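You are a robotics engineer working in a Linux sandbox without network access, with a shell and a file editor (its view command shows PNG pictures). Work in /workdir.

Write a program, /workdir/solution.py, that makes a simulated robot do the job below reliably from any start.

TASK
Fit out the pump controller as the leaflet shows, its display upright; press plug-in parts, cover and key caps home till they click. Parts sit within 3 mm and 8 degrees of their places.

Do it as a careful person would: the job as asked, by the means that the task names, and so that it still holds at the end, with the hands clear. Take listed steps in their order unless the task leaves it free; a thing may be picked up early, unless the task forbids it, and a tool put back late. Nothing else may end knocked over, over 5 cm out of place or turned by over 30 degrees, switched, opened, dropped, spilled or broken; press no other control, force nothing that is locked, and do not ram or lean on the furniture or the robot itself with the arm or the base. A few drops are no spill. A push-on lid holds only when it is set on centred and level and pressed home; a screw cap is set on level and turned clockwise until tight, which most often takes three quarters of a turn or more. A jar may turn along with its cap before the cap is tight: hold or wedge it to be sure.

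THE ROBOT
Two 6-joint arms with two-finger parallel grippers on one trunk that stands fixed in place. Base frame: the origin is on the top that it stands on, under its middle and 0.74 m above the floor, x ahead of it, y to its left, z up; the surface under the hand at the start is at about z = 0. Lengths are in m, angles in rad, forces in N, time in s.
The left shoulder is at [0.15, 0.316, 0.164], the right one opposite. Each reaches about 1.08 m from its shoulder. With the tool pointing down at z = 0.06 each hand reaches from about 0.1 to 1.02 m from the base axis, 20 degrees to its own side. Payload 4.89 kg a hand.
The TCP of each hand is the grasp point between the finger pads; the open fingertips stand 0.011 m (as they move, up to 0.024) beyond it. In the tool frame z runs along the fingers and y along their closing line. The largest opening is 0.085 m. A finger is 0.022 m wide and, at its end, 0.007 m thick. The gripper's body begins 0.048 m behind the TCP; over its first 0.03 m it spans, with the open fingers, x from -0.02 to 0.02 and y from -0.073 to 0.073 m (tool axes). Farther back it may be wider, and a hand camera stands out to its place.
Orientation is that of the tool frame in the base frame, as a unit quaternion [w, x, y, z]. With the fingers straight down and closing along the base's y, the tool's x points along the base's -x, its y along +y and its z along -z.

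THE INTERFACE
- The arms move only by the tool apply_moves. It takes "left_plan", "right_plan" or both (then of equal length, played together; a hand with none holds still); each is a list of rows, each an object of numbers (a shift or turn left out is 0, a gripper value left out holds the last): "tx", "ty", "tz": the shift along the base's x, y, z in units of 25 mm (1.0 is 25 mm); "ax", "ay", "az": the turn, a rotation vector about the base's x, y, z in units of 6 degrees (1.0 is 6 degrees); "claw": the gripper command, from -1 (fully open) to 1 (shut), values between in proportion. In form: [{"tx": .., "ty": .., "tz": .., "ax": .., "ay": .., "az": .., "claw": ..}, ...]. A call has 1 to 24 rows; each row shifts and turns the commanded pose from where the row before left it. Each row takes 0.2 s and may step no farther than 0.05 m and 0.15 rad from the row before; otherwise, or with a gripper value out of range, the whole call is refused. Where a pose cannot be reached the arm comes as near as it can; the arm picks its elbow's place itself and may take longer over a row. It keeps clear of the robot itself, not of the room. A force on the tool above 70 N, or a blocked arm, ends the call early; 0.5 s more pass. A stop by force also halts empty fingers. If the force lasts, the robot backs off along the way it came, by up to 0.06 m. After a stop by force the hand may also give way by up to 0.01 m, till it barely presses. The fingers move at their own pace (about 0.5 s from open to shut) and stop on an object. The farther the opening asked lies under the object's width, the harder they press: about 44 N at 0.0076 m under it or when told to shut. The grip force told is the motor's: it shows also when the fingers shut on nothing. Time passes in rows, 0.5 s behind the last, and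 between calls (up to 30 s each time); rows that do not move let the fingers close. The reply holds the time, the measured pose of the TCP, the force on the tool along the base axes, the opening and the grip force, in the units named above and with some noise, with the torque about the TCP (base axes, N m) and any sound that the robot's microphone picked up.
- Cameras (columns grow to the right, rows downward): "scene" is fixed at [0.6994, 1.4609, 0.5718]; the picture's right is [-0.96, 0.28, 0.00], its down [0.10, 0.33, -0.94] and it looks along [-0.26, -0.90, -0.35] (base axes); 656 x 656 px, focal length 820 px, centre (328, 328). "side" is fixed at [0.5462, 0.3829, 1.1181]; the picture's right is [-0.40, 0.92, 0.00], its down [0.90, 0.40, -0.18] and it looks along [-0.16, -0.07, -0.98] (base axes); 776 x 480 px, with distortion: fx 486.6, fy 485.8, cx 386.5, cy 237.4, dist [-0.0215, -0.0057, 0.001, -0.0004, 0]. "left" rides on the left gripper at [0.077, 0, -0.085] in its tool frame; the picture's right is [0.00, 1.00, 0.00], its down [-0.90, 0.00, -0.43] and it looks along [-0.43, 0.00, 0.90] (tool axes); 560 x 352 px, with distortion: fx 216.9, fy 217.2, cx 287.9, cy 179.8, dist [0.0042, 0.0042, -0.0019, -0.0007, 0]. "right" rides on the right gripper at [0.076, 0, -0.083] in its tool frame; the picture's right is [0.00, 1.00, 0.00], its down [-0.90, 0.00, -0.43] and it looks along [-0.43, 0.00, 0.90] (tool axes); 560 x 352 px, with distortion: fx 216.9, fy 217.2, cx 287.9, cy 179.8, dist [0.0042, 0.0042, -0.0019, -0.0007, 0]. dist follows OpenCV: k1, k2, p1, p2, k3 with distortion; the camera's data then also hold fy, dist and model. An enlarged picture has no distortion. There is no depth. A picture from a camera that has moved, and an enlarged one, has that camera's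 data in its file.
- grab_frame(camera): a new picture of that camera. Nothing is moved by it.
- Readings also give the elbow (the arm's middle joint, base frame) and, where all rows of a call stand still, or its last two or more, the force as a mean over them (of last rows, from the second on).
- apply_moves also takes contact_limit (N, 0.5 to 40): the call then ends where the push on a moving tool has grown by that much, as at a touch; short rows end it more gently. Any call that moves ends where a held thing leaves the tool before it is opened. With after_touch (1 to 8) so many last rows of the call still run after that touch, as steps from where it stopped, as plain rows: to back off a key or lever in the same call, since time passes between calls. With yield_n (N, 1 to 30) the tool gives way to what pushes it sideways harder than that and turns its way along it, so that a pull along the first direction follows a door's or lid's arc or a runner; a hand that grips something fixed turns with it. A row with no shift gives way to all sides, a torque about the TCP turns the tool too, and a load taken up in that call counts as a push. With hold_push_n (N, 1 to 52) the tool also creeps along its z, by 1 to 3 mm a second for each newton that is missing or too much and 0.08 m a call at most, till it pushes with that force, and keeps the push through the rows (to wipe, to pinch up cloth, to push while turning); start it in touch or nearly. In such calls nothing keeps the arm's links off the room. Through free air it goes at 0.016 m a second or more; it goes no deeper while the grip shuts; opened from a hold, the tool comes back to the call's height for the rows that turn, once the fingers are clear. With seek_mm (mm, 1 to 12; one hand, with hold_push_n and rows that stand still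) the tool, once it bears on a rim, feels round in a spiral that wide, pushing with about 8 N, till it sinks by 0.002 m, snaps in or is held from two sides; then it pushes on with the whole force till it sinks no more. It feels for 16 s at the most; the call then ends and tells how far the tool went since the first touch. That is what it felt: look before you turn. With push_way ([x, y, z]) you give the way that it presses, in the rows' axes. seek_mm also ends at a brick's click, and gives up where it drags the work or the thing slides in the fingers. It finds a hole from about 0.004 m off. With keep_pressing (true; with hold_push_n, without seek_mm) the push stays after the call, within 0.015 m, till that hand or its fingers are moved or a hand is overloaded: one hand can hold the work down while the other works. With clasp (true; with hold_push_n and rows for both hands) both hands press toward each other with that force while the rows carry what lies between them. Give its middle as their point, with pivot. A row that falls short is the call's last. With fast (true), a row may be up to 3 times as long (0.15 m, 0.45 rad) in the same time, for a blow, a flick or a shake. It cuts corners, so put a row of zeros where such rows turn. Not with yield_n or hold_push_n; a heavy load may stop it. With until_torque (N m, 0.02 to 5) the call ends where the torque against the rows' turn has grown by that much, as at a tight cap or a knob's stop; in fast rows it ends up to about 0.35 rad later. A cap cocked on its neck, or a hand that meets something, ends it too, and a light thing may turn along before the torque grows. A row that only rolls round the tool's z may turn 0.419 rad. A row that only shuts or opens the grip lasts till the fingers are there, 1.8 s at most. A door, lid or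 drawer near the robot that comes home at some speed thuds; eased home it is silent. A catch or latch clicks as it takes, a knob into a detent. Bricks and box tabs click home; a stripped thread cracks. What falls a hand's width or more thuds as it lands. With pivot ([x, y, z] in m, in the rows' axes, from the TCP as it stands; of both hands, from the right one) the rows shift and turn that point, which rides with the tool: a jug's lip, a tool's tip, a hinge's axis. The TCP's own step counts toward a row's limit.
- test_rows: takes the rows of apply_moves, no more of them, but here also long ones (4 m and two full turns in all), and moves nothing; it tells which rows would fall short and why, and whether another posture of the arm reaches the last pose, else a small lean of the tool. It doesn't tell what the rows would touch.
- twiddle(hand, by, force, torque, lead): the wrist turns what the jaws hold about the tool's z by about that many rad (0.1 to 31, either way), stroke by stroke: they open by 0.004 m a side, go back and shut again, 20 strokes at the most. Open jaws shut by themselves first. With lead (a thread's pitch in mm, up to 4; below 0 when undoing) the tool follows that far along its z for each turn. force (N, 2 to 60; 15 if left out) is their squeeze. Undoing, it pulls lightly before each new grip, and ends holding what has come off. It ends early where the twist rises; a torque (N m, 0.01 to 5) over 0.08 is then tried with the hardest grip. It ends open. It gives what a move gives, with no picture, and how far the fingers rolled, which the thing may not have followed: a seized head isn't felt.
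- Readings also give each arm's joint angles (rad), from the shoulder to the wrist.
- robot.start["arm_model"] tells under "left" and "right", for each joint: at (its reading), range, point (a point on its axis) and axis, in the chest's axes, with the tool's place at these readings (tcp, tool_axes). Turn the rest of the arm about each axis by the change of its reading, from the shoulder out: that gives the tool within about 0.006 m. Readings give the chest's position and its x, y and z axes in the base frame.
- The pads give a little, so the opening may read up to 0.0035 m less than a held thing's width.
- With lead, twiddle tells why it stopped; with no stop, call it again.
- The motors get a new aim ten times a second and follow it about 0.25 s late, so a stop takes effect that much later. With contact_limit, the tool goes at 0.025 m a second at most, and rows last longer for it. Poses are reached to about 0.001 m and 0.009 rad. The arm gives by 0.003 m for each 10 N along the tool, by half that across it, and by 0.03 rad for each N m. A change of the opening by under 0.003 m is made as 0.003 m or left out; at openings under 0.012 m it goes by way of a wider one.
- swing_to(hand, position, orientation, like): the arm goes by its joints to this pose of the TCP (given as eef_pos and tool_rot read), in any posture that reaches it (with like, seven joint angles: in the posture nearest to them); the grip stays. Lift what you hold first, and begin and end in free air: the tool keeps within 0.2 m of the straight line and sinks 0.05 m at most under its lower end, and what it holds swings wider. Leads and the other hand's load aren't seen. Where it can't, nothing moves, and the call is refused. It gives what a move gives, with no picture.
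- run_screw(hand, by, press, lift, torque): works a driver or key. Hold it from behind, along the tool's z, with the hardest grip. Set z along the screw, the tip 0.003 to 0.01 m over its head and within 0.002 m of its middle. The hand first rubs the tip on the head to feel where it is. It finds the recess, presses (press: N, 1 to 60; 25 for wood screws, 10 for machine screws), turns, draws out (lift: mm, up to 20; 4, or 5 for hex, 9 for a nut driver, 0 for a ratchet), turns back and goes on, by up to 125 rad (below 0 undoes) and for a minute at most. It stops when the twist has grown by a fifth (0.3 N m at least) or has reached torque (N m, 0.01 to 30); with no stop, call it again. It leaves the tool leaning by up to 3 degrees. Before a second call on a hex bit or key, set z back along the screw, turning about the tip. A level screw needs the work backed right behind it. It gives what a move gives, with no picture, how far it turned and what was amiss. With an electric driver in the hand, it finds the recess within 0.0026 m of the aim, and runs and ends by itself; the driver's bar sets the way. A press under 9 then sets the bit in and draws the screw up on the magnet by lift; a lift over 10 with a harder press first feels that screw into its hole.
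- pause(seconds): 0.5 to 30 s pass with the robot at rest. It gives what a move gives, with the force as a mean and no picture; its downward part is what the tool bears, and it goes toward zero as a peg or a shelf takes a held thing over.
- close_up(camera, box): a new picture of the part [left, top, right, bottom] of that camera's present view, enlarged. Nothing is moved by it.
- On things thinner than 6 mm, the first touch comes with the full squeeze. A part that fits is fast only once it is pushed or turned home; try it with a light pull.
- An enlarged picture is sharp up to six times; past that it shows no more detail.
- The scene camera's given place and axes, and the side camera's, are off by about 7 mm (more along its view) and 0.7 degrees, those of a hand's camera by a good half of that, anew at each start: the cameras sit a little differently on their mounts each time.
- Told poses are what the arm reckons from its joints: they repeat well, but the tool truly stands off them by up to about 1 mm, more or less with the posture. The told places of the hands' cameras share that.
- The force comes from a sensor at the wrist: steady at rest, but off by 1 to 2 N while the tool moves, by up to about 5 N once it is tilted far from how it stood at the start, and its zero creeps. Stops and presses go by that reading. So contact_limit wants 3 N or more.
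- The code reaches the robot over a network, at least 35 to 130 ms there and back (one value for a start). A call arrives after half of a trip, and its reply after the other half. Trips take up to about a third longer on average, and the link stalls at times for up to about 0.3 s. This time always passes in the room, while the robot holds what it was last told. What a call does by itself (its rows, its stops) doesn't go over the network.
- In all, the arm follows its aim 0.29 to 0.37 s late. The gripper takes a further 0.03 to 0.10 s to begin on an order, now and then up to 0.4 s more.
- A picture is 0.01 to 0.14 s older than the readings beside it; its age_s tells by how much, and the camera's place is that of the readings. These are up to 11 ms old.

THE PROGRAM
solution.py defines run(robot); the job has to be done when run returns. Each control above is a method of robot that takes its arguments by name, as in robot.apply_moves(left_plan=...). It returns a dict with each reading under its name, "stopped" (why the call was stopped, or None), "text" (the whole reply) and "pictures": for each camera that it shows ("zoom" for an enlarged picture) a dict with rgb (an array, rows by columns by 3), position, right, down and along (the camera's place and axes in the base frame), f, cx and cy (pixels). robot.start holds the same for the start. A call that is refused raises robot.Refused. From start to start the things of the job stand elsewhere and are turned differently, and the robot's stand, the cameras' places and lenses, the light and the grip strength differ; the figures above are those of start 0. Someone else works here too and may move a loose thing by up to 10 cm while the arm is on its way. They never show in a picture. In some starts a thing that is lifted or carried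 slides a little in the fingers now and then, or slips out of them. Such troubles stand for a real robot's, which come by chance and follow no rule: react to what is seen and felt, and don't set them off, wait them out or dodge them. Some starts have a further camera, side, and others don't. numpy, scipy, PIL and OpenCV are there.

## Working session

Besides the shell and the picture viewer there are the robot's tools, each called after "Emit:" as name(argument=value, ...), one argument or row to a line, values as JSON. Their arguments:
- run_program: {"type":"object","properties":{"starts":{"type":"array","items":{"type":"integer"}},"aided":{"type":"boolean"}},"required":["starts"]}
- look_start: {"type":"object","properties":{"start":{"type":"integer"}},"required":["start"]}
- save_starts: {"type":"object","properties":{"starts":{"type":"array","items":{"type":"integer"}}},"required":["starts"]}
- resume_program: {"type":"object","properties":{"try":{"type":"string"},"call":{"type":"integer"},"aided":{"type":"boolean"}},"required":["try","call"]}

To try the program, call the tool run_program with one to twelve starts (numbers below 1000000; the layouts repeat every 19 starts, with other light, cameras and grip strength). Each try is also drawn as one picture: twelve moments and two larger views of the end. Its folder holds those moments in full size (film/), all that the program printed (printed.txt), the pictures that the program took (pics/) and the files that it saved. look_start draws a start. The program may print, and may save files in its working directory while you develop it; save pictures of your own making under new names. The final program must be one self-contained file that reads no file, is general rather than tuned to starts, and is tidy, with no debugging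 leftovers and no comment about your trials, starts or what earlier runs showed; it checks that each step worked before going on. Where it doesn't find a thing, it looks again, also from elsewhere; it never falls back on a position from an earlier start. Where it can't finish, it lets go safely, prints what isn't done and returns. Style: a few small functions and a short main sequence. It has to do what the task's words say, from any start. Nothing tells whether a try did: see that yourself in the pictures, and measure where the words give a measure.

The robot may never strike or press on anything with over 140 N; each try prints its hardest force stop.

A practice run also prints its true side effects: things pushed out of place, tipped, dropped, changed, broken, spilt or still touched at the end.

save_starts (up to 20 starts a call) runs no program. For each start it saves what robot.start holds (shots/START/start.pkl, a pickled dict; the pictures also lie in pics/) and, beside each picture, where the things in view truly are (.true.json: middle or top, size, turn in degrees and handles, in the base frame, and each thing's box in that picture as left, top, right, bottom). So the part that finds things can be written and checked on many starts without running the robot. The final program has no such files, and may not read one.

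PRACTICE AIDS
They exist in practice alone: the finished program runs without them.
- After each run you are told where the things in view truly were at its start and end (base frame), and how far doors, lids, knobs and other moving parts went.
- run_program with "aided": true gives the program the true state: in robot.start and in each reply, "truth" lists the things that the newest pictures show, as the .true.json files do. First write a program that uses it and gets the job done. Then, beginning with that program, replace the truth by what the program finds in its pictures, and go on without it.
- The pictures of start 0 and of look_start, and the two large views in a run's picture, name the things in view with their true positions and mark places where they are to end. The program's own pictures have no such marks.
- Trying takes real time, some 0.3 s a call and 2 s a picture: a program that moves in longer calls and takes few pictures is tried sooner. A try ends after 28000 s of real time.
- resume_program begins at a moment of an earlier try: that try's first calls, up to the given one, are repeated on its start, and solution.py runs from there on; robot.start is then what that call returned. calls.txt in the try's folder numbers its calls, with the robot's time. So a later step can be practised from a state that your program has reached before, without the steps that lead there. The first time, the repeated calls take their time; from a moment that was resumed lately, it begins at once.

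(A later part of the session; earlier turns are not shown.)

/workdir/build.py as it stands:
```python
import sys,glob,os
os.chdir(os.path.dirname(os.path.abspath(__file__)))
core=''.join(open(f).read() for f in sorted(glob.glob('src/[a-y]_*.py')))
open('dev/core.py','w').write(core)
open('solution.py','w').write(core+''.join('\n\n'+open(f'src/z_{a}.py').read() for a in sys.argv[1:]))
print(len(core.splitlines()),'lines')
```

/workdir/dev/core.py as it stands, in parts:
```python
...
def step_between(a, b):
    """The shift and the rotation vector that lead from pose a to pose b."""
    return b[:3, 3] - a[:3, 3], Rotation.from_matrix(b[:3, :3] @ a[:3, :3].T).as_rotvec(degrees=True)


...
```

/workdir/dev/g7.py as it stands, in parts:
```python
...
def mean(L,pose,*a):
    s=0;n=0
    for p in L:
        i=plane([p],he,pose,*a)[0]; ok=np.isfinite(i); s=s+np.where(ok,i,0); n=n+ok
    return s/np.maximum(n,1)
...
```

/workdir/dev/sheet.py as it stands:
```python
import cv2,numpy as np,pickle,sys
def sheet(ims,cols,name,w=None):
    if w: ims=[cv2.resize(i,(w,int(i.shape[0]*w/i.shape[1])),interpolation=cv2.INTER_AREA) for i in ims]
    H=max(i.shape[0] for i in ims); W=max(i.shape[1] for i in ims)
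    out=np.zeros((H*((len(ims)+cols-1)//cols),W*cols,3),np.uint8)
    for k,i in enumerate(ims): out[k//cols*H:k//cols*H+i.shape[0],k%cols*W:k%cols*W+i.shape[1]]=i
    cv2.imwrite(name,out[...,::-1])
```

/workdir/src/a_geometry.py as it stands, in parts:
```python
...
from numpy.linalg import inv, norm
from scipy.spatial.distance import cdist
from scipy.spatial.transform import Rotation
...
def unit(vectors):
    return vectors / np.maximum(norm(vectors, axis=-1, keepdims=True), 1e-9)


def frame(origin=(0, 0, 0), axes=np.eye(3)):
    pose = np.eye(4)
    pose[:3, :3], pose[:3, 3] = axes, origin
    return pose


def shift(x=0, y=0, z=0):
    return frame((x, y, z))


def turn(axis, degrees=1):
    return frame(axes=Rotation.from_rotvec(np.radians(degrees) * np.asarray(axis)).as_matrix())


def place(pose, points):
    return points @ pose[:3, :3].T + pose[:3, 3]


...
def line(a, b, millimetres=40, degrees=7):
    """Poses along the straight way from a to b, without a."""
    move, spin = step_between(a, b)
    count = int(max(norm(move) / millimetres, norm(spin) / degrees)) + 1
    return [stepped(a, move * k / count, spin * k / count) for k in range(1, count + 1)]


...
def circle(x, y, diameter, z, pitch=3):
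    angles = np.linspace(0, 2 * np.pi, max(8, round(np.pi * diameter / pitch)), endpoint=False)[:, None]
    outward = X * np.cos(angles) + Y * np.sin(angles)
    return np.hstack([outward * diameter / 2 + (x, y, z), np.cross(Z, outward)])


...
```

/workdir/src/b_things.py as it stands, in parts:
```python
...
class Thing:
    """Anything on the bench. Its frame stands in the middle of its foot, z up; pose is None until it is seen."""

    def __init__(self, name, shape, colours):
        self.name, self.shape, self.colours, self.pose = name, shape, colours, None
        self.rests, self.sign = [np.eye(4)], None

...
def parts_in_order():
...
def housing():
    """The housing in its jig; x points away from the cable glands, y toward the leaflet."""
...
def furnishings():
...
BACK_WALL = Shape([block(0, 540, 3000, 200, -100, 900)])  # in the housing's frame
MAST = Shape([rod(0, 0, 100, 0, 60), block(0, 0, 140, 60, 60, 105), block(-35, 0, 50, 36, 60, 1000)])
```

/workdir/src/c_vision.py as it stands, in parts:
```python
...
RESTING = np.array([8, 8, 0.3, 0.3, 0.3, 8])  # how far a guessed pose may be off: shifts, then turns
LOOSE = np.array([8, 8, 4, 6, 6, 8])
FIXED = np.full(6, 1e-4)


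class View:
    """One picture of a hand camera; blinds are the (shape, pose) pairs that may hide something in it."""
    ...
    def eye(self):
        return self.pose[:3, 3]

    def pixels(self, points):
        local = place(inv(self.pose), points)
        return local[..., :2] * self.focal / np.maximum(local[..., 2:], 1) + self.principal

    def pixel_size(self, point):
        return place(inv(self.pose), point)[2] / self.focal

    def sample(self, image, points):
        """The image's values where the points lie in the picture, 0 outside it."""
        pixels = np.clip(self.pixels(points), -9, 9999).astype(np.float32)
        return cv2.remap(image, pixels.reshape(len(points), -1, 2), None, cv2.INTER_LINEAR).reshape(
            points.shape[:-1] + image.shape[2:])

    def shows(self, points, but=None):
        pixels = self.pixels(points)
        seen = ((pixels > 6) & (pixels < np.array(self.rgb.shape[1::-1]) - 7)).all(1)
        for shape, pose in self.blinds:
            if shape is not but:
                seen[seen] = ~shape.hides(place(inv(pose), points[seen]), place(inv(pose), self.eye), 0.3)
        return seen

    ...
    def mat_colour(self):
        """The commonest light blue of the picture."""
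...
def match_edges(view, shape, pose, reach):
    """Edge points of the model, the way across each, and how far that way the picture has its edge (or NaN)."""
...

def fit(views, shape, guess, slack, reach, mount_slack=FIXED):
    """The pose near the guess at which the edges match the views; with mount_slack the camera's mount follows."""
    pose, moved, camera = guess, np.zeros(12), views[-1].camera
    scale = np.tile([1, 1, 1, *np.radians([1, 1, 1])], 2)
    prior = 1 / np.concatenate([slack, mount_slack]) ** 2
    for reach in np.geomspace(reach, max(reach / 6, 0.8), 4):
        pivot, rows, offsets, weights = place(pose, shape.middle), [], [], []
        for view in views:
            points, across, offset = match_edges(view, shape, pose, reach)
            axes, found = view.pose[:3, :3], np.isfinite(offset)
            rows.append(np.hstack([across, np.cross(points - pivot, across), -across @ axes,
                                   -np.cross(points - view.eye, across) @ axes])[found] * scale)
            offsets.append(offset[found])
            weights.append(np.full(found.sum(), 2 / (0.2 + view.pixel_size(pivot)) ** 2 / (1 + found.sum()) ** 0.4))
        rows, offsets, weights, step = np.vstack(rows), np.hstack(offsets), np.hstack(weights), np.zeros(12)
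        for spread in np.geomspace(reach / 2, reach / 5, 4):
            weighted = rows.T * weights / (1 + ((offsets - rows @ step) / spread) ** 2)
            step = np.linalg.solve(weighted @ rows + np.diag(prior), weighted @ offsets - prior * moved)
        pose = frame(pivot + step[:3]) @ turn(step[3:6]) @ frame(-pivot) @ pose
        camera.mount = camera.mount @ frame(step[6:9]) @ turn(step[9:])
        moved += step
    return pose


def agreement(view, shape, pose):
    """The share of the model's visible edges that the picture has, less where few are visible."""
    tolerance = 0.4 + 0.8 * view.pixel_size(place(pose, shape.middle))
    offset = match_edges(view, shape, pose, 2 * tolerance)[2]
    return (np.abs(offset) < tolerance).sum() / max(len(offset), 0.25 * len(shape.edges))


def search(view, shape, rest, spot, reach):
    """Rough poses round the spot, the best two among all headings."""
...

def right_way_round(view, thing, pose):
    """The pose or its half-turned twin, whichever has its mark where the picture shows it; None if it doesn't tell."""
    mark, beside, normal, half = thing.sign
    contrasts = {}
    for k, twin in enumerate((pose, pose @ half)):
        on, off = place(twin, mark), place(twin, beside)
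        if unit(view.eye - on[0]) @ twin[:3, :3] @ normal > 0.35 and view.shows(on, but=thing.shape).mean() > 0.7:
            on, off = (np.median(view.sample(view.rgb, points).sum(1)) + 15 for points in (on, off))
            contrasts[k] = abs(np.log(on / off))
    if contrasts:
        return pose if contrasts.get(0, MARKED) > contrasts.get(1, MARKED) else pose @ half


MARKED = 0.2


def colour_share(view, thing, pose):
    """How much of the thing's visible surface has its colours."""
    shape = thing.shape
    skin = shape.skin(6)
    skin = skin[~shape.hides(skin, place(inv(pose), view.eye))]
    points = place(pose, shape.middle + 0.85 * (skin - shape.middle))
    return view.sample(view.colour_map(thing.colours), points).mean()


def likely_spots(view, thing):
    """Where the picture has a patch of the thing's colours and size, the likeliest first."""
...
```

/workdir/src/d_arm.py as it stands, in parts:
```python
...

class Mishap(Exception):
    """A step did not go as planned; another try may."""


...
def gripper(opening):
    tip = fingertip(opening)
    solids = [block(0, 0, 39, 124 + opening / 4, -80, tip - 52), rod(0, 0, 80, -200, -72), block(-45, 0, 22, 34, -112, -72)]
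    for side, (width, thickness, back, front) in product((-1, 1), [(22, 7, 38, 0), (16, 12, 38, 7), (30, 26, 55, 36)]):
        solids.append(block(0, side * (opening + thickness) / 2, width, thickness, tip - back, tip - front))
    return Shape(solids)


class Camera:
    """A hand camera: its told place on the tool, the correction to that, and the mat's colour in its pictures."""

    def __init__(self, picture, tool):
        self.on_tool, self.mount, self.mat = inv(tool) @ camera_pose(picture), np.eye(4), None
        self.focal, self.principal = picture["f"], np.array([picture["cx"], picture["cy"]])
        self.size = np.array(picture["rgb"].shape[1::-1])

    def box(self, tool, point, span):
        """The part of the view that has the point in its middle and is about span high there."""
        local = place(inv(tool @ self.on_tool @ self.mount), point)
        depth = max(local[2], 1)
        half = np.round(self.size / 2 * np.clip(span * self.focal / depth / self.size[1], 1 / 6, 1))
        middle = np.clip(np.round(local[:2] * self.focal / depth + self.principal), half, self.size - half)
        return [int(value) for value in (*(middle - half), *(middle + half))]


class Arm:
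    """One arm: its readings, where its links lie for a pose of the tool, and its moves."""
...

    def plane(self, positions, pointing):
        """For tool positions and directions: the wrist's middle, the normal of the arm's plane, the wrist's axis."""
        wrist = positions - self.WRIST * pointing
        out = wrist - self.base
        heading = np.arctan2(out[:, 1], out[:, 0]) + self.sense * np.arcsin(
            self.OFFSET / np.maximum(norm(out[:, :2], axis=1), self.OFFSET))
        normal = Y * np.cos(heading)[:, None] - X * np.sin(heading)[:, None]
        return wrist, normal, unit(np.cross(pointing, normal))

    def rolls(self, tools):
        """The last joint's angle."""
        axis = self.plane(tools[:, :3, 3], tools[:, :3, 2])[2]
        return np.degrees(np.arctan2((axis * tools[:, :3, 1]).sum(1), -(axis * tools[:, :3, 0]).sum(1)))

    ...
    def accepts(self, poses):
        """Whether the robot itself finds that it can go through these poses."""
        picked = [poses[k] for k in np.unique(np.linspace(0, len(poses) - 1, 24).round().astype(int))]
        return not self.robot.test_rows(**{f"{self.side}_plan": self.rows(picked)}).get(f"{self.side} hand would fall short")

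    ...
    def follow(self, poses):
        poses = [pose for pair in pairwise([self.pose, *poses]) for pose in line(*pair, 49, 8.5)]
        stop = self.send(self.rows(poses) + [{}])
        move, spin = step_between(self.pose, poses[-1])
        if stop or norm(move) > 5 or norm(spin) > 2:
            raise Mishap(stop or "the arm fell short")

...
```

```bash
cd /workdir && python3 - <<'EOF'
s=open('src/c_vision.py').read()
old=s[s.index('def fit('):s.index('def agreement(')]
new='''def fit(views, shape, guess, slack, reach):
    """The pose near the guess at which the shape's edges lie best on those of the views."""
    pose, moved, prior = guess, np.zeros(6), 1 / slack ** 2
    for reach in np.geomspace(reach, max(reach / 6, 0.8), 4):
        pivot, table = place(pose, shape.middle), []
        for view in views:
            points, across, offset = match_edges(view, shape, pose, reach)
            weight = 2 / (0.2 + view.pixel_size(pivot)) ** 2 / (1 + len(points)) ** 0.4 + np.zeros(len(points))
            table.append(np.column_stack([across, np.radians(np.cross(points - pivot, across)), offset, weight]))
        table, step = np.vstack(table), np.zeros(6)
        rows, offsets, weights = np.split(table[np.isfinite(table[:, 6])], [6, 7], axis=1)
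        for spread in np.geomspace(reach / 2, reach / 5, 4):
            weighted = (rows * weights / (1 + ((offsets - rows @ step[:, None]) / spread) ** 2)).T
            step = np.linalg.solve(weighted @ rows + np.diag(prior), weighted @ offsets[:, 0] - prior * moved)
        pose, moved = frame(pivot + step[:3]) @ turn(step[3:]) @ frame(-pivot) @ pose, moved + step
    return pose


'''
s=s.replace(old,new).replace("FIXED = np.full(6, 1e-4)\n","MARKED = 0.2  # least log contrast of a label or hole\n").replace("MARKED = 0.2\n\n\n","")
open('src/c_vision.py','w').write(s)
s=open('src/b_things.py').read()
s=s.replace('''    def __init__(self, name, shape, colours):
        self.name, self.shape, self.colours, self.pose = name, shape, colours, None''','''    def __init__(self, name, shape, colours=(), pose=None):
        self.name, self.shape, self.colours, self.pose = name, shape, colours, pose''')
open('src/b_things.py','w').write(s)
EOF
sed -i 's/^from scipy.spatial.distance import cdist/from scipy.optimize import least_squares\nfrom scipy.spatial.distance import cdist/' src/a_geometry.py
cat > src/e_bench.py <<'EOF'


# ---------------------------------------------------------------- finding things

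DOWN = turn(Y, 180)
OPEN = 85
SURE = 0.62  # share of matching edges at which a thing counts as seen


class Bench:
    """What the robot knows of its workplace. The arm that does the fitting comes first."""

    def __init__(self, robot):
        self.robot, self.arms = robot, [Arm(robot, "left"), Arm(robot, "right")]
        self.housing, self.parts = housing(), parts_in_order()
        self.things = [self.housing, *furnishings(), *self.parts]
        self.mast = Thing("mast", MAST, pose=np.eye(4))

    def known(self):
        return [self.mast] + [thing for thing in self.things if thing.pose is not None]

    def other(self, arm):
        return self.arms[1 - self.arms.index(arm)]

    def obstacles(self, arm, but=None):
        wall = [] if self.housing.pose is None else [Thing("wall", BACK_WALL, pose=self.housing.pose)]
        return [thing for thing in self.known() if thing is not but] + wall + [self.other(arm)]

    def look(self, arm, point=None, span=np.inf):
        """A picture with the point in its middle, about span high there; the whole view if none is given."""
        box = arm.camera.box(arm.pose, np.zeros(3) if point is None else point, span)
        picture = self.robot.close_up(camera=arm.side, box=box)["pictures"]["zoom"]
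        blinds = [(gripper(arm.opening), arm.pose)] + [(thing.shape, thing.pose) for thing in self.known()]
        view = View(picture, arm.camera, blinds)
        if arm.camera.mat is None:
            arm.camera.mat = view.mat_colour()
        return view

    def route(self, arm, start, end, opening, held=None, load=np.empty((0, 3))):
        by = [arm.stance(bearing, 420, 0) for bearing in (arm.bearing(start[:3, 3]), arm.bearing(end[:3, 3]))]
        return arm.route(start, end, opening, self.obstacles(arm, held), load, by)

    def go(self, arm, goal):
        """Bring the empty hand to the goal, if there is a clear way; tells whether there was."""
        way = self.route(arm, arm.pose, goal, arm.opening)
        if way and arm.accepts(way):
            arm.follow(way)
            return True


def make_way(bench, arm, places):
    """Fold the arm up where it least hinders the other from working at these places."""
    lanes = np.linspace(bench.other(arm).base, places, 5) * (1, 1, 0)
    lanes = np.vstack([lanes + height * Z for height in (100, 300, 500)])
    stances = [arm.stance(bearing, 330, 400) for bearing in range(-135, 136, 15)]
    for stance in sorted(stances, key=lambda tool: np.exp(-arm.distance(lanes, tool) / 80).sum()):
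        if bench.go(arm, stance):
            return


def recognise(view, thing, spot, reach, rests, slack=RESTING):
    """The thing's pose if the view shows it near the spot."""
    shape = thing.shape
    poses = [fit([view], shape, guess, slack, max(reach / 6, 2.5))
             for rest in rests for guess in search(view, shape, rest, spot, reach)]
    if thing.sign:
        poses = [oriented(view, thing, pose) for pose in poses]
    pose = max(poses, key=lambda pose: agreement(view, shape, pose))
    if agreement(view, shape, pose) > SURE and colour_share(view, thing, pose) > 0.35:
        return pose


def scan(bench, arm, things, tries=3, slack=RESTING):
    """Look for those of the things that are missing, from where the hand is."""
    wide = bench.look(arm)
    for thing in sorted((thing for thing in things if thing.pose is None), key=lambda thing: -thing.shape.size.prod()):
        wide.blinds[1:] = [(known.shape, known.pose) for known in bench.known()]
        spots, size = likely_spots(wide, thing), thing.shape.size.max()
        for spot in spots[wide.shows(spots)][:tries]:
            view = bench.look(arm, spot, 1.8 * size + 30)
            thing.pose = recognise(view, thing, spot, 0.3 * size + 6, thing.rests[:2], slack)
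            if thing.pose is not None:
                break


def lookouts(arm, point, distance, lean=0):
    """Four poses from which the tool points at the point, with the wrist rolled by quarter turns."""
    headings = [arm.bearing(point) + 15 * arm.sense + roll for roll in (-135, -45, 45, 135)]
    poses = [frame(point) @ turn(Z, heading) @ turn(Y, lean * (-1) ** k) @ DOWN @ shift(z=-distance)
             for k, heading in enumerate(headings)]
    return poses if arm.rolls(arm.pose[None])[0] > 0 else poses[::-1]


def find_housing(bench):
    for arm in bench.arms:
        arm.follow(line(arm.pose, shift(z=400 - arm.pose[2, 3]) @ arm.pose))
        bench.go(arm, arm.stance(arm.bearing(arm.pose[:3, 3]), 360, 400))
    for roll, arm in product((0, 90, -90), bench.arms):
        if bench.go(arm, arm.stance(arm.bearing(arm.pose[:3, 3]), 360, 400) @ turn(Z, roll)):
            scan(bench, arm, [bench.housing], 5, LOOSE)
        if bench.housing.pose is not None:
            return
    raise Mishap("the housing is nowhere to be seen")


def calibrate(bench, arm):
    """Correct the hand camera's mount, so that the housing is seen in one place from all sides."""
    camera, thing, sightings = arm.camera, bench.housing, []
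    for lean, distance in ((15, 120), (0, 200)):
        for pose in lookouts(arm, thing.centre(), distance, lean):
            if bench.go(arm, pose):
                view = bench.look(arm, thing.centre(), 200)
                seen = recognise(view, thing, thing.centre(), 25, [np.eye(4)], LOOSE)
                if seen is not None:
                    sightings.append((view.told, inv(view.pose) @ fit([view], thing.shape, seen, 3 * LOOSE, 1.5)))
    if len(sightings) < 3:
        raise Mishap("the housing is not seen well enough")
    corners = np.array(list(product((-70, 70), (-45, 45), [30])))

    def misfit(mount):
        seen = np.array([place(told @ frame(mount[:3]) @ turn(mount[3:]) @ pose, corners) for told, pose in sightings])
        return np.append(seen - seen.mean(0) * (1, 1, 0) - 30 * Z, mount * np.repeat([0.08, 0.8], 3))

    mount = least_squares(misfit, np.zeros(6), loss="soft_l1", f_scale=0.5).x
    camera.mount = frame(mount[:3]) @ turn(mount[3:])
    thing.pose = levelled(sightings[-1][0] @ camera.mount @ sightings[-1][1])
    camera.mat = bench.look(arm).mat_colour()


def levelled(pose):
    return shift(*pose[:2, 3]) @ turn(Z, np.degrees(np.arctan2(pose[1, 0], pose[0, 0])))


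def look_for(bench, arm, things, centre):
    """Scan from over the centre, then from places round it, until none of the things is missing."""
    ring = [centre + turn(Z, bearing)[:3, 0] * 230 for bearing in range(0, 360, 60)]
    stands = [pose for point in (centre, *ring) for pose in lookouts(arm, point * (1, 1, 0), 300)]
    for pose in stands[:4] + stands[4::4] + stands[6::4]:
        if any(thing.pose is None for thing in things) and bench.go(arm, pose):
            scan(bench, arm, things)


def survey(bench):
    find_housing(bench)
    centre = bench.housing.centre()
    bench.arms.sort(key=lambda arm: norm(arm.base - centre))
    make_way(bench, bench.arms[1], [centre + turn(Z, bearing)[:3, 0] * 350 for bearing in range(0, 360, 30)])
    calibrate(bench, bench.arms[0])
    look_for(bench, bench.arms[0], bench.things, centre)
EOF
python3 - <<'EOF'
s=open('/workdir/src/c_vision.py').read()
old=s[s.index('def right_way_round('):s.index('def colour_share(')]
new='''def oriented(view, thing, pose):
    """The pose or its half-turned twin, if the picture shows that the twin has the mark in the right place."""
    mark, beside, normal, half = thing.sign
    contrasts = []
    for twin in (pose, pose @ half):
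        on, off = place(twin, mark), place(twin, beside)
        in_sight = unit(view.eye - on[0]) @ twin[:3, :3] @ normal > 0.35 and view.shows(on, thing.shape).mean() > 0.7
        on, off = (np.median(view.sample(view.rgb, points).sum(1)) + 15 for points in (on, off))
        contrasts.append(abs(np.log(on / off)) if in_sight else MARKED)
    return pose if contrasts[0] >= contrasts[1] else pose @ half


'''
s=s.replace(old,new)
open('/workdir/src/c_vision.py','w').write(s)
s=open('/workdir/src/d_arm.py').read()
s=s.replace('''    def plane(self''','''    def bearing(self, point):
        return np.degrees(np.arctan2(point[1] - self.base[1], point[0] - self.base[0]))

    def stance(self, bearing, radius, height):
        """The tool pointing down at that place round the arm's base, its camera toward the base."""
        return shift(*self.base[:2], height) @ turn(Z, bearing) @ shift(x=radius) @ DOWN

    def plane(self''',1).replace('''class Mishap''','''DOWN = turn(Y, 180)


class Mishap''')
open('/workdir/src/d_arm.py','w').write(s)
s=open('/workdir/src/e_bench.py').read().replace("DOWN = turn(Y, 180)\n","")
open('/workdir/src/e_bench.py','w').write(s)
EOF
cat > src/z_dev.py <<'EOF'
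# ---- development hooks (not part of the final program)
import pickle as _pk, time as _time
_LOG=[]; _N=[0]
def log(*a):
    with open('log.txt','a') as f: print(*a,file=f)
def _p(pose):
    if pose is None: return None
    up=pose[2,:3]; k=np.abs(up).argmax(); h=pose[:3,0] if k==2 else pose[:3,2]
    return f"({pose[0,3]:.1f},{pose[1,3]:.1f},{pose[2,3]:.1f}) up={'+-'[int(up[k]<0)]}{'xyz'[k]} off={np.degrees(np.arccos(min(1,abs(up[k])))):.1f} yaw={np.degrees(np.arctan2(h[1],h[0])):.1f}"
def draw(view,shape,pose,text):
    im=np.clip(view.rgb,0,255).astype(np.uint8).copy()
    if pose is not None:
        tol=0.4+0.8*view.pixel_size(place(pose,shape.middle)); pts,_,off=match_edges(view,shape,pose,2*tol)
        for (u,v),o in zip(view.pixels(pts),off): cv2.circle(im,(int(round(u)),int(round(v))),1,(255,0,255) if abs(o)<tol else (255,255,0),-1)
    _N[0]+=1; cv2.putText(im,f'{_N[0]} {text}',(4,20),0,0.6,(255,0,0),2); cv2.imwrite(f'd{_N[0]:04d}.jpg',im[...,::-1]); return _N[0]
_recognise=recognise
def recognise(view,thing,spot,reach,rests,slack=RESTING):
    global agreement
    seen=[]; a0=agreement
    def a1(v,s,p): r=a0(v,s,p); seen.append((r,p)); return r
    agreement=a1; t=_time.process_time()
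    try: r=_recognise(view,thing,spot,reach,rests,slack)
    finally: agreement=a0
    sc,p=seen[-1]; cs=colour_share(view,thing,p)
    n=draw(view,thing.shape,p,f'{thing.name} {sc:.2f} {cs:.2f}')
    log('rec',n,thing.name,'OK' if r is not None else 'no',f'{sc:.2f} col {cs:.2f}',_p(p),'all',np.round([s for s,_ in seen[:-1]],2),f'{_time.process_time()-t:.1f}s')
    return r
_look=Bench.look
def look(self,arm,point=None,span=np.inf):
    v=_look(self,arm,point,span)
    if point is None: log('wide',draw(v,None,None,'wide'),arm.side,_p(arm.pose),arm.reply['t'],arm.camera.mat.round())
    return v
Bench.look=look
_calibrate=calibrate
def calibrate(bench,arm):
    global least_squares
    l0=least_squares
    def l1(*a,**k): r=l0(*a,**k); log('mount',r.x.round(2),'rms',r.fun[:-6].reshape(-1,3).std(0).round(2),'max',np.abs(r.fun[:-6]).max().round(2)); return r
    least_squares=l1
    try: return _calibrate(bench,arm)
    finally: least_squares=l0
_accepts=Arm.accepts
def accepts(self,poses):
    r=_accepts(self,poses)
    if not r:
        picked=[poses[k] for k in np.unique(np.linspace(0,len(poses)-1,24).round().astype(int))]
        log('REFUSED',self.side,_p(poses[-1]),self.robot.test_rows(**{f"{self.side}_plan":self.rows(picked)})['text'][:500])
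    return r
Arm.accepts=accepts
EOF
cat > src/z_survey.py <<'EOF'
def run(robot):
    bench=Bench(robot)
    try: survey(bench)
    finally:
        _pk.dump({t.name:t.pose for t in bench.things},open('poses.pkl','wb'))
        print('missing',[t.name for t in bench.things if t.pose is None],bench.arms[0].reply['t'],round(_time.process_time()))
    print(robot.test_rows(left_plan=[{'tx':60}]))
    print(robot.test_rows(left_plan=[{'tx':0.1}]))
EOF
python3 build.py dev survey
```

```text
808 lines
```

Emit:
run_program(
  starts=[0],
)

```text
start 0: the program ran to its end; ended at 88 s after 87 calls; force stops 0; side effects: none; picture: runs/008_start0/film.png
truly, at the start (base frame, m): white capacitor middle [0.253, 0.381, 0.028], turned -47.0 degrees; green terminal plug middle [0.769, 0.397, 0.007], turned 135.0 degrees; orange terminal plug middle [0.466, 0.133, 0.007], turned 178.0 degrees; grey terminal plug middle [0.435, 0.084, 0.007], turned -76.0 degrees; black relay middle [0.521, 0.174, 0.007], turned -114.0 degrees; purple flow module middle [0.264, 0.261, 0.006], turned -29.0 degrees; blue relay middle [0.342, 0.036, 0.007], turned 111.0 degrees; red fuse middle [0.299, 0.34, 0.006], turned 97.0 degrees; yellow fuse middle [0.524, 0.54, 0.006], turned -71.0 degrees; display module middle [0.179, 0.245, 0.017], turned 109.0 degrees; controller cover middle [0.413, -0.12, 0.027], turned -37.0 degrees; red key cap middle [0.061, 0.172, 0.006], turned 121.0 degrees; yellow key cap middle [0.118, -0.066, 0.006], turned -21.0 degrees; white key cap middle [0.321, 0.259, 0.006], turned 138.0 degrees; black key cap middle [0.346, 0.095, 0.006], turned 175.0 degrees; controller housing middle [0.412, 0.235, 0.03], turned -135.0 degrees
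truly, at the end (base frame, m): white capacitor middle [0.253, 0.381, 0.028], turned -47.0 degrees; green terminal plug middle [0.769, 0.397, 0.007], turned 135.0 degrees; orange terminal plug middle [0.466, 0.133, 0.007], turned 178.0 degrees; grey terminal plug middle [0.435, 0.084, 0.007], turned -76.0 degrees; black relay middle [0.521, 0.174, 0.007], turned -114.0 degrees; purple flow module middle [0.264, 0.261, 0.006], turned -29.0 degrees; blue relay middle [0.342, 0.036, 0.007], turned 111.0 degrees; red fuse middle [0.299, 0.34, 0.006], turned 97.0 degrees; yellow fuse middle [0.524, 0.54, 0.006], turned -71.0 degrees; display module middle [0.179, 0.245, 0.017], turned 109.0 degrees; controller cover middle [0.413, -0.12, 0.027], turned -37.0 degrees; red key cap middle [0.061, 0.172, 0.006], turned 121.0 degrees; yellow key cap middle [0.118, -0.066, 0.006], turned -21.0 degrees; white key cap middle [0.321, 0.259, 0.006], turned 138.0 degrees; black key cap middle [0.346, 0.095, 0.006], turned 175.0 degrees; controller housing middle [0.412, 0.235, 0.03], turned -135.0 degrees
missing [] 85.9 22
{'stopped': None, 'text': 'left hand would fall short: row 1 (row 1: joint 3 at its end (1 is at the shoulder); short by 1.031 m and 0.0 rad; no clear posture reaches the last pose from here)', 'left hand would fall short': 'row 1 (row 1: joint 3 at its end (1 is at the shoulder); short by 1.031 m and 0.0 rad; no clear posture reaches the last pose from here)', 'pictures': {}}
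{'stopped': None, 'text': 'every row is in reach', 'every row is in reach': '', 'pictures': {}}
```

```bash
cd /workdir; ls runs/008_start0 | head -5; cat runs/008_start0/log.txt; cat > dev/show.py <<'EOF'
import sys,glob,cv2,os
sys.path.insert(0,os.path.dirname(__file__))
from sheet import sheet
run=glob.glob(f'/workdir/runs/{int(sys.argv[1]):03d}_*')[0]
ids=[]
for a in sys.argv[2].split(','):
    if '-' in a: x,y=map(int,a.split('-')); ids+=range(x,y+1)
    else: ids.append(int(a))
ims=[cv2.imread(f)[...,::-1] for i in ids for f in glob.glob(f'{run}/d{i:04d}.jpg')]
cols=int(sys.argv[3]) if len(sys.argv)>3 else 4
sheet(ims,cols,'/workdir/v/a.jpg',min(560,1500//cols))
EOF
python3 dev/show.py 8 1-40 5
```

```text
calls.txt
d0001.jpg
d0002.jpg
d0003.jpg
d0004.jpg
wide 1 left (391.7,560.6,399.8) up=-z off=0.2 yaw=-157.2 9.8 [176. 210. 227.]
rec 2 housing no 0.29 col 0.76 (552.1,406.0,0.3) up=+z off=2.9 yaw=-45.2 all [0.27 0.29] 0.5s
rec 3 housing OK 0.95 col 0.87 (404.6,231.2,-0.9) up=+z off=0.7 yaw=-135.0 all [0.95 0.74] 0.6s
rec 4 housing OK 0.97 col 0.93 (408.9,230.0,0.9) up=+z off=0.3 yaw=-135.1 all [0.97 0.66] 0.8s
rec 5 housing OK 0.98 col 0.99 (407.3,233.2,1.0) up=+z off=0.4 yaw=-135.1 all [0.98 0.66] 0.7s
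rec 6 housing OK 0.99 col 0.92 (404.7,231.4,0.9) up=+z off=0.6 yaw=-135.0 all [0.99 0.68] 0.8s
rec 7 housing OK 0.96 col 0.99 (406.3,228.4,0.1) up=+z off=0.4 yaw=-135.1 all [0.96 0.62] 0.8s
rec 8 housing OK 0.98 col 0.91 (405.8,228.5,-1.0) up=+z off=0.1 yaw=-135.1 all [0.98 0.67] 0.7s
rec 9 housing OK 0.96 col 0.86 (404.7,231.7,-0.6) up=+z off=0.4 yaw=-135.0 all [0.96 0.51] 0.8s
rec 10 housing OK 0.99 col 0.99 (407.9,232.9,-0.6) up=+z off=0.3 yaw=-135.0 all [0.99 0.66] 0.8s
rec 11 housing OK 0.96 col 0.90 (409.0,229.6,-0.7) up=+z off=0.2 yaw=-135.1 all [0.96 0.68] 0.8s
mount [-0.35  2.35  0.78  0.23 -0.36  0.27] rms [0.2  0.2  0.93] max 1.8
wide 12 left (404.6,231.1,225.0) up=-z off=0.0 yaw=31.7 55.1 [176. 210. 227.]
wide 13 left (404.4,230.9,300.1) up=-z off=0.2 yaw=31.3 58.0 [156. 186. 202.]
rec 14 leaflet no 0.35 col 0.11 (353.4,-18.1,0.1) up=+z off=29.0 yaw=-65.9 all [0.   0.35] 0.3s
rec 15 leaflet no 0.10 col 0.04 (99.6,512.7,-0.0) up=+z off=29.0 yaw=-90.0 all [0.1  0.03] 0.3s
rec 16 cover no 0.40 col 0.78 (231.6,96.5,0.0) up=+z off=0.0 yaw=-135.2 all [0.28 0.4 ] 0.4s
rec 17 cover no 0.26 col 0.70 (63.1,592.4,0.0) up=+z off=0.0 yaw=-142.1 all [0.25 0.26] 0.4s
rec 18 cover no 0.43 col 0.74 (586.1,87.8,0.0) up=+z off=0.0 yaw=47.9 all [0.43 0.36] 0.4s
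rec 19 black holder no 0.29 col 0.60 (72.6,425.3,0.0) up=+z off=0.0 yaw=-108.5 all [0.26 0.29] 0.3s
rec 20 grey holder OK 1.00 col 0.98 (209.8,93.3,-0.0) up=+z off=0.1 yaw=-135.4 all [1.   0.68] 0.2s
rec 21 display OK 0.86 col 0.64 (178.1,247.5,-0.0) up=+z off=0.0 yaw=18.6 all [0.51 0.5  0.84 0.86] 0.4s
rec 22 capacitor OK 0.90 col 0.81 (253.3,384.5,0.0) up=+z off=0.0 yaw=105.0 all [0.5  0.66 0.9  0.9 ] 0.4s
rec 23 black relay OK 1.00 col 0.85 (515.3,158.6,7.0) up=+x off=0.0 yaw=65.1 all [1.   0.56 0.64 0.67] 0.4s
rec 24 orange plug OK 1.00 col 0.84 (452.5,132.8,7.0) up=-x off=0.0 yaw=-2.7 all [1.   0.87 0.83 0.68] 0.3s
rec 25 blue relay OK 0.91 col 0.91 (335.2,47.7,6.5) up=+x off=0.0 yaw=-69.2 all [0.91 0.74 0.59 0.69] 0.3s
rec 26 red fuse OK 1.00 col 0.98 (287.5,341.1,6.0) up=+x off=0.0 yaw=6.4 all [1.   0.82 0.63 0.66] 0.3s
rec 27 grey plug OK 0.98 col 0.69 (437.9,69.3,7.0) up=-x off=0.0 yaw=102.4 all [0.98 0.67 0.66 0.69] 0.3s
rec 28 yellow fuse OK 0.65 col 0.39 (610.0,-189.7,6.0) up=+x off=0.0 yaw=21.5 all [0.54 0.65 0.48 0.48] 0.4s
rec 29 flow module OK 0.96 col 0.93 (275.1,257.1,6.0) up=+x off=0.0 yaw=151.0 all [0.96 0.83 0.75 0.68] 0.3s
rec 30 black key cap OK 0.93 col 0.87 (358.7,93.3,6.0) up=+x off=0.0 yaw=174.6 all [0.93 0.93 0.57 0.59] 0.3s
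rec 31 white key cap OK 0.82 col 0.95 (312.7,251.8,6.0) up=+x off=0.0 yaw=47.9 all [0.82 0.82 0.71 0.63] 0.3s
rec 32 yellow key cap no 0.62 col 0.40 (600.6,-77.0,26.0) up=-z off=0.0 yaw=84.0 all [0.57 0.57 0.62 0.6 ] 0.3s
rec 33 yellow key cap no 0.52 col 0.00 (551.8,49.5,6.0) up=+x off=0.0 yaw=117.0 all [0.52 0.52 0.43 0.41] 0.3s
rec 34 red key cap OK 0.89 col 0.77 (55.2,188.1,6.0) up=+x off=0.0 yaw=-61.0 all [0.89 0.89 0.35 0.36] 0.3s
wide 35 left (404.4,231.0,299.8) up=-z off=0.1 yaw=121.0 72.2 [156. 186. 202.]
rec 36 leaflet no 0.35 col 0.29 (277.5,118.1,0.3) up=+z off=29.1 yaw=-55.9 all [0.35 0.16] 0.3s
rec 37 cover no 0.29 col 0.84 (222.2,99.1,-0.0) up=+z off=0.0 yaw=-135.5 all [0.29 0.28] 0.4s
rec 38 cover no 0.36 col 0.82 (736.3,248.7,0.0) up=+z off=0.0 yaw=37.8 all [0.25 0.36] 0.4s
rec 39 cover no 0.37 col 0.86 (543.9,49.2,0.0) up=+z off=0.0 yaw=50.2 all [0.37 0.37] 0.4s
rec 40 black holder OK 0.87 col 0.80 (568.9,390.0,0.0) up=+z off=0.0 yaw=-135.5 all [0.87 0.57] 0.3s
rec 41 green plug OK 0.99 col 0.99 (764.5,407.0,7.0) up=-x off=0.0 yaw=-46.5 all [0.99 0.63 0.53 0.6 ] 0.4s
rec 42 yellow key cap OK 0.83 col 0.89 (123.6,-71.8,6.0) up=+x off=0.0 yaw=144.7 all [0.83 0.83 0.46 0.49] 0.3s
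wide 43 left (404.3,231.0,300.2) up=-z off=0.2 yaw=-148.8 80.0 [156. 186. 202.]
rec 44 leaflet OK 1.00 col 0.61 (607.7,176.4,-0.0) up=+z off=29.0 yaw=-132.1 all [1.   0.27] 0.3s
rec 45 cover no 0.23 col 0.67 (533.1,377.4,0.0) up=+z off=0.0 yaw=-45.4 all [0.23 0.21] 0.4s
rec 46 cover no 0.99 col 0.25 (410.4,-121.1,0.0) up=+z off=0.0 yaw=-37.6 all [0.48 0.99] 0.4s
wide 47 left (404.5,231.1,299.8) up=-z off=0.4 yaw=-58.6 85.9 [156. 186. 202.]
rec 48 cover no 0.30 col 0.87 (213.9,103.0,0.0) up=+z off=0.0 yaw=44.7 all [0.3  0.29] 0.4s
rec 49 cover no 0.27 col 0.72 (542.0,375.8,0.0) up=+z off=0.0 yaw=-45.4 all [0.27 0.21] 0.5s
rec 50 cover OK 0.69 col 0.62 (407.9,229.7,-0.0) up=+z off=0.0 yaw=-135.7 all [0.69 0.56] 0.5s
```

View /workdir/v/a.jpg

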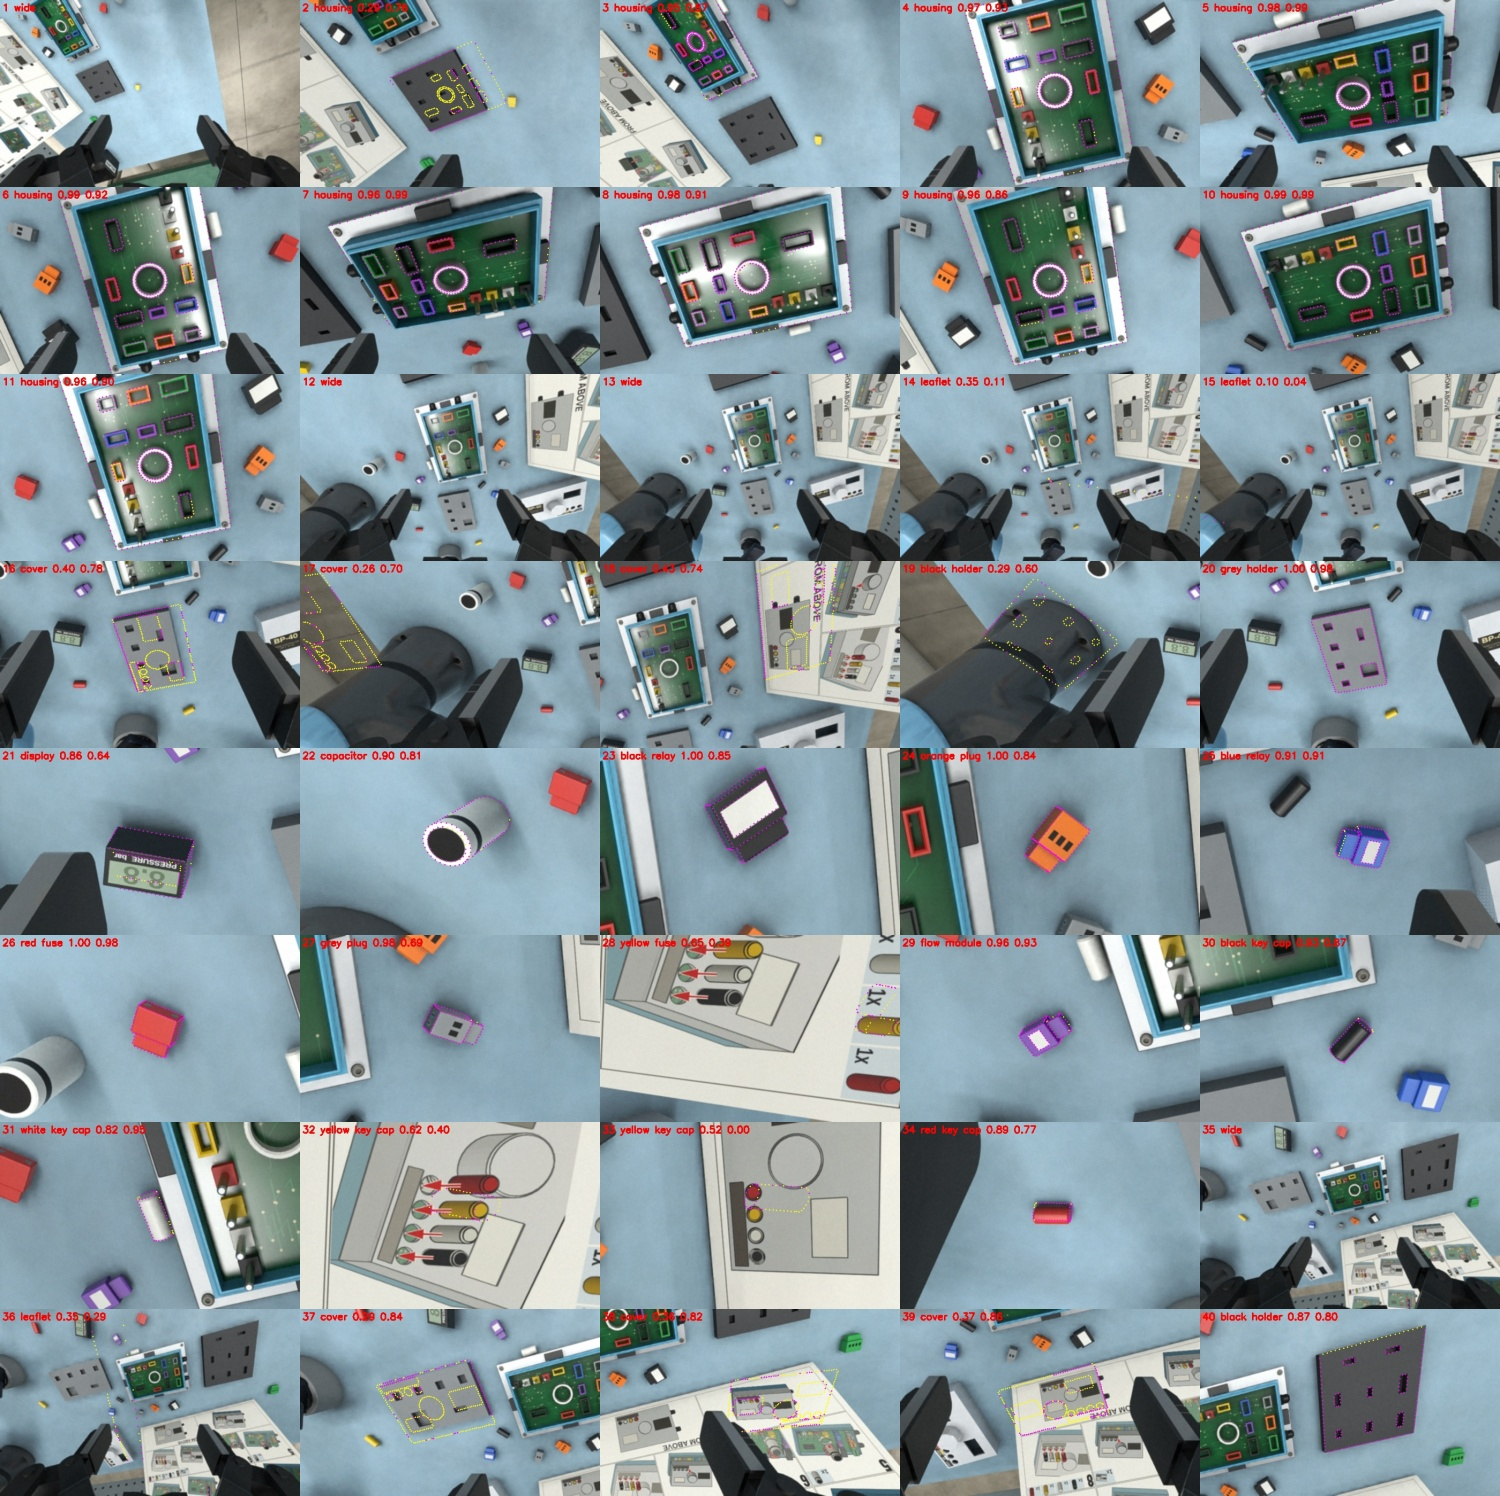

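```bash
cd /workdir/dev && cat > t3.py <<'EOF'
from core import *
import pickle
from sheet import sheet
A=pickle.load(open('log5.pkl','rb')); print(pickle.load(open('fit2.pkl','rb'))[1]*1e3)
class C: mount=np.eye(4); mat=np.array([150,185,205.])
he=pickle.load(open('fit2.pkl','rb'))[1]
H=housing(); P0=shift(406.6,230.3,0)@turn(Z,-135)
cam=C(); cam.mount=frame(he[:3]*1e3)@turn(np.degrees(he[3:6]))
for p in [p for p in A if p['tag']=='housing'][::7]:
    v=View(p,cam,[]); q=fit([v],H.shape,P0,3*LOOSE,3); q=fit([v],H.shape,q,3*LOOSE,1.5)
    print(p['rgb'].shape,round(p['f']),round(place(inv(v.pose),H.shape.middle+q[:3,3])[2]),(inv(P0)@q)[:3,3].round(2),step_between(P0,q)[1].round(2),round(agreement(v,H.shape,q),2))
parts={t.name:t for t in parts_in_order()}
ims=[]
for tag,name,xy in(('green','green plug',(769,397)),('orange','orange plug',(466,133)),('greyp','grey plug',(435,84)),('display','display',(179,245)),('blackcap','black key cap',(346,95)),('cap','capacitor',(253,381))):
    t=parts[name]; vs=[View(p,cam,[]) for p in A if p['tag']==tag]
    k=1 if tag in('display','cap') else 0
    q=max((fit(vs[:1],t.shape,g,RESTING,2.5) for g in search(vs[0],t.shape,t.rests[k],np.array([*xy,7.]),12)),key=lambda q:agreement(vs[0],t.shape,q))
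    s=np.arange(-200,200)*0.1
    if k==0: g=np.dstack(np.meshgrid(t.shape.high[0],s,s+15)).reshape(3,400,400) if 0 else np.stack([np.full((400,400),t.shape.high[0]),*np.meshgrid(s,s+15)],-1)
    else: g=np.stack([*np.meshgrid(s*1.5,s*1.5),np.full((400,400),t.shape.high[2])],-1)
    im=vs[0].sample(vs[0].rgb,place(q,g)).astype(np.uint8).copy()
    im[::50]=255; im[:,::50]=255; ims.append(im)
sheet(ims,3,'../v/a.png')
EOF
python3 t3.py
```

```text
[-8.63785383e-01  2.39869717e+00  1.34124492e-01  4.14287855e+00
 -2.11355704e+00 -2.88521982e+00  2.00504979e-04]
(350, 560, 3) 411 254 [-0.73  0.02  0.02] [0.29 0.08 0.02] 0.95
(350, 560, 3) 411 250 [-0.13 -0.12  1.43] [-0.21 -0.34  0.03] 1.0
(350, 560, 3) 411 254 [-0.63  0.26 -0.28] [0.23 0.05 0.04] 0.94
(350, 560, 3) 411 252 [-0.33 -1.04  2.19] [0.19 0.09 0.04] 0.97
(350, 560, 3) 409 255 [-0.46 -0.12  1.45] [0.29 0.01 0.01] 0.99
(350, 560, 3) 411 253 [ 0.29 -0.09  0.32] [0.11 0.07 0.08] 0.98
(350, 560, 3) 411 257 [-0.17 -0.02  0.96] [ 0.07  0.02 -0.05] 0.96
(350, 560, 3) 411 253 [-0.5   0.25  0.47] [0.48 0.15 0.04] 0.98
(350, 560, 3) 411 253 [-1.09 -0.62 -0.12] [0.35 0.05 0.05] 0.97
(350, 560, 3) 411 250 [-0.81 -0.37  0.5 ] [ 0.23 -0.17  0.05] 0.92
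(350, 560, 3) 411 251 [-0.16 -0.45  1.05] [ 0.3 -0.3 -0. ] 0.98
(350, 560, 3) 411 253 [-0.06 -0.51  0.27] [-0.01 -0.22 -0.  ] 0.94
```

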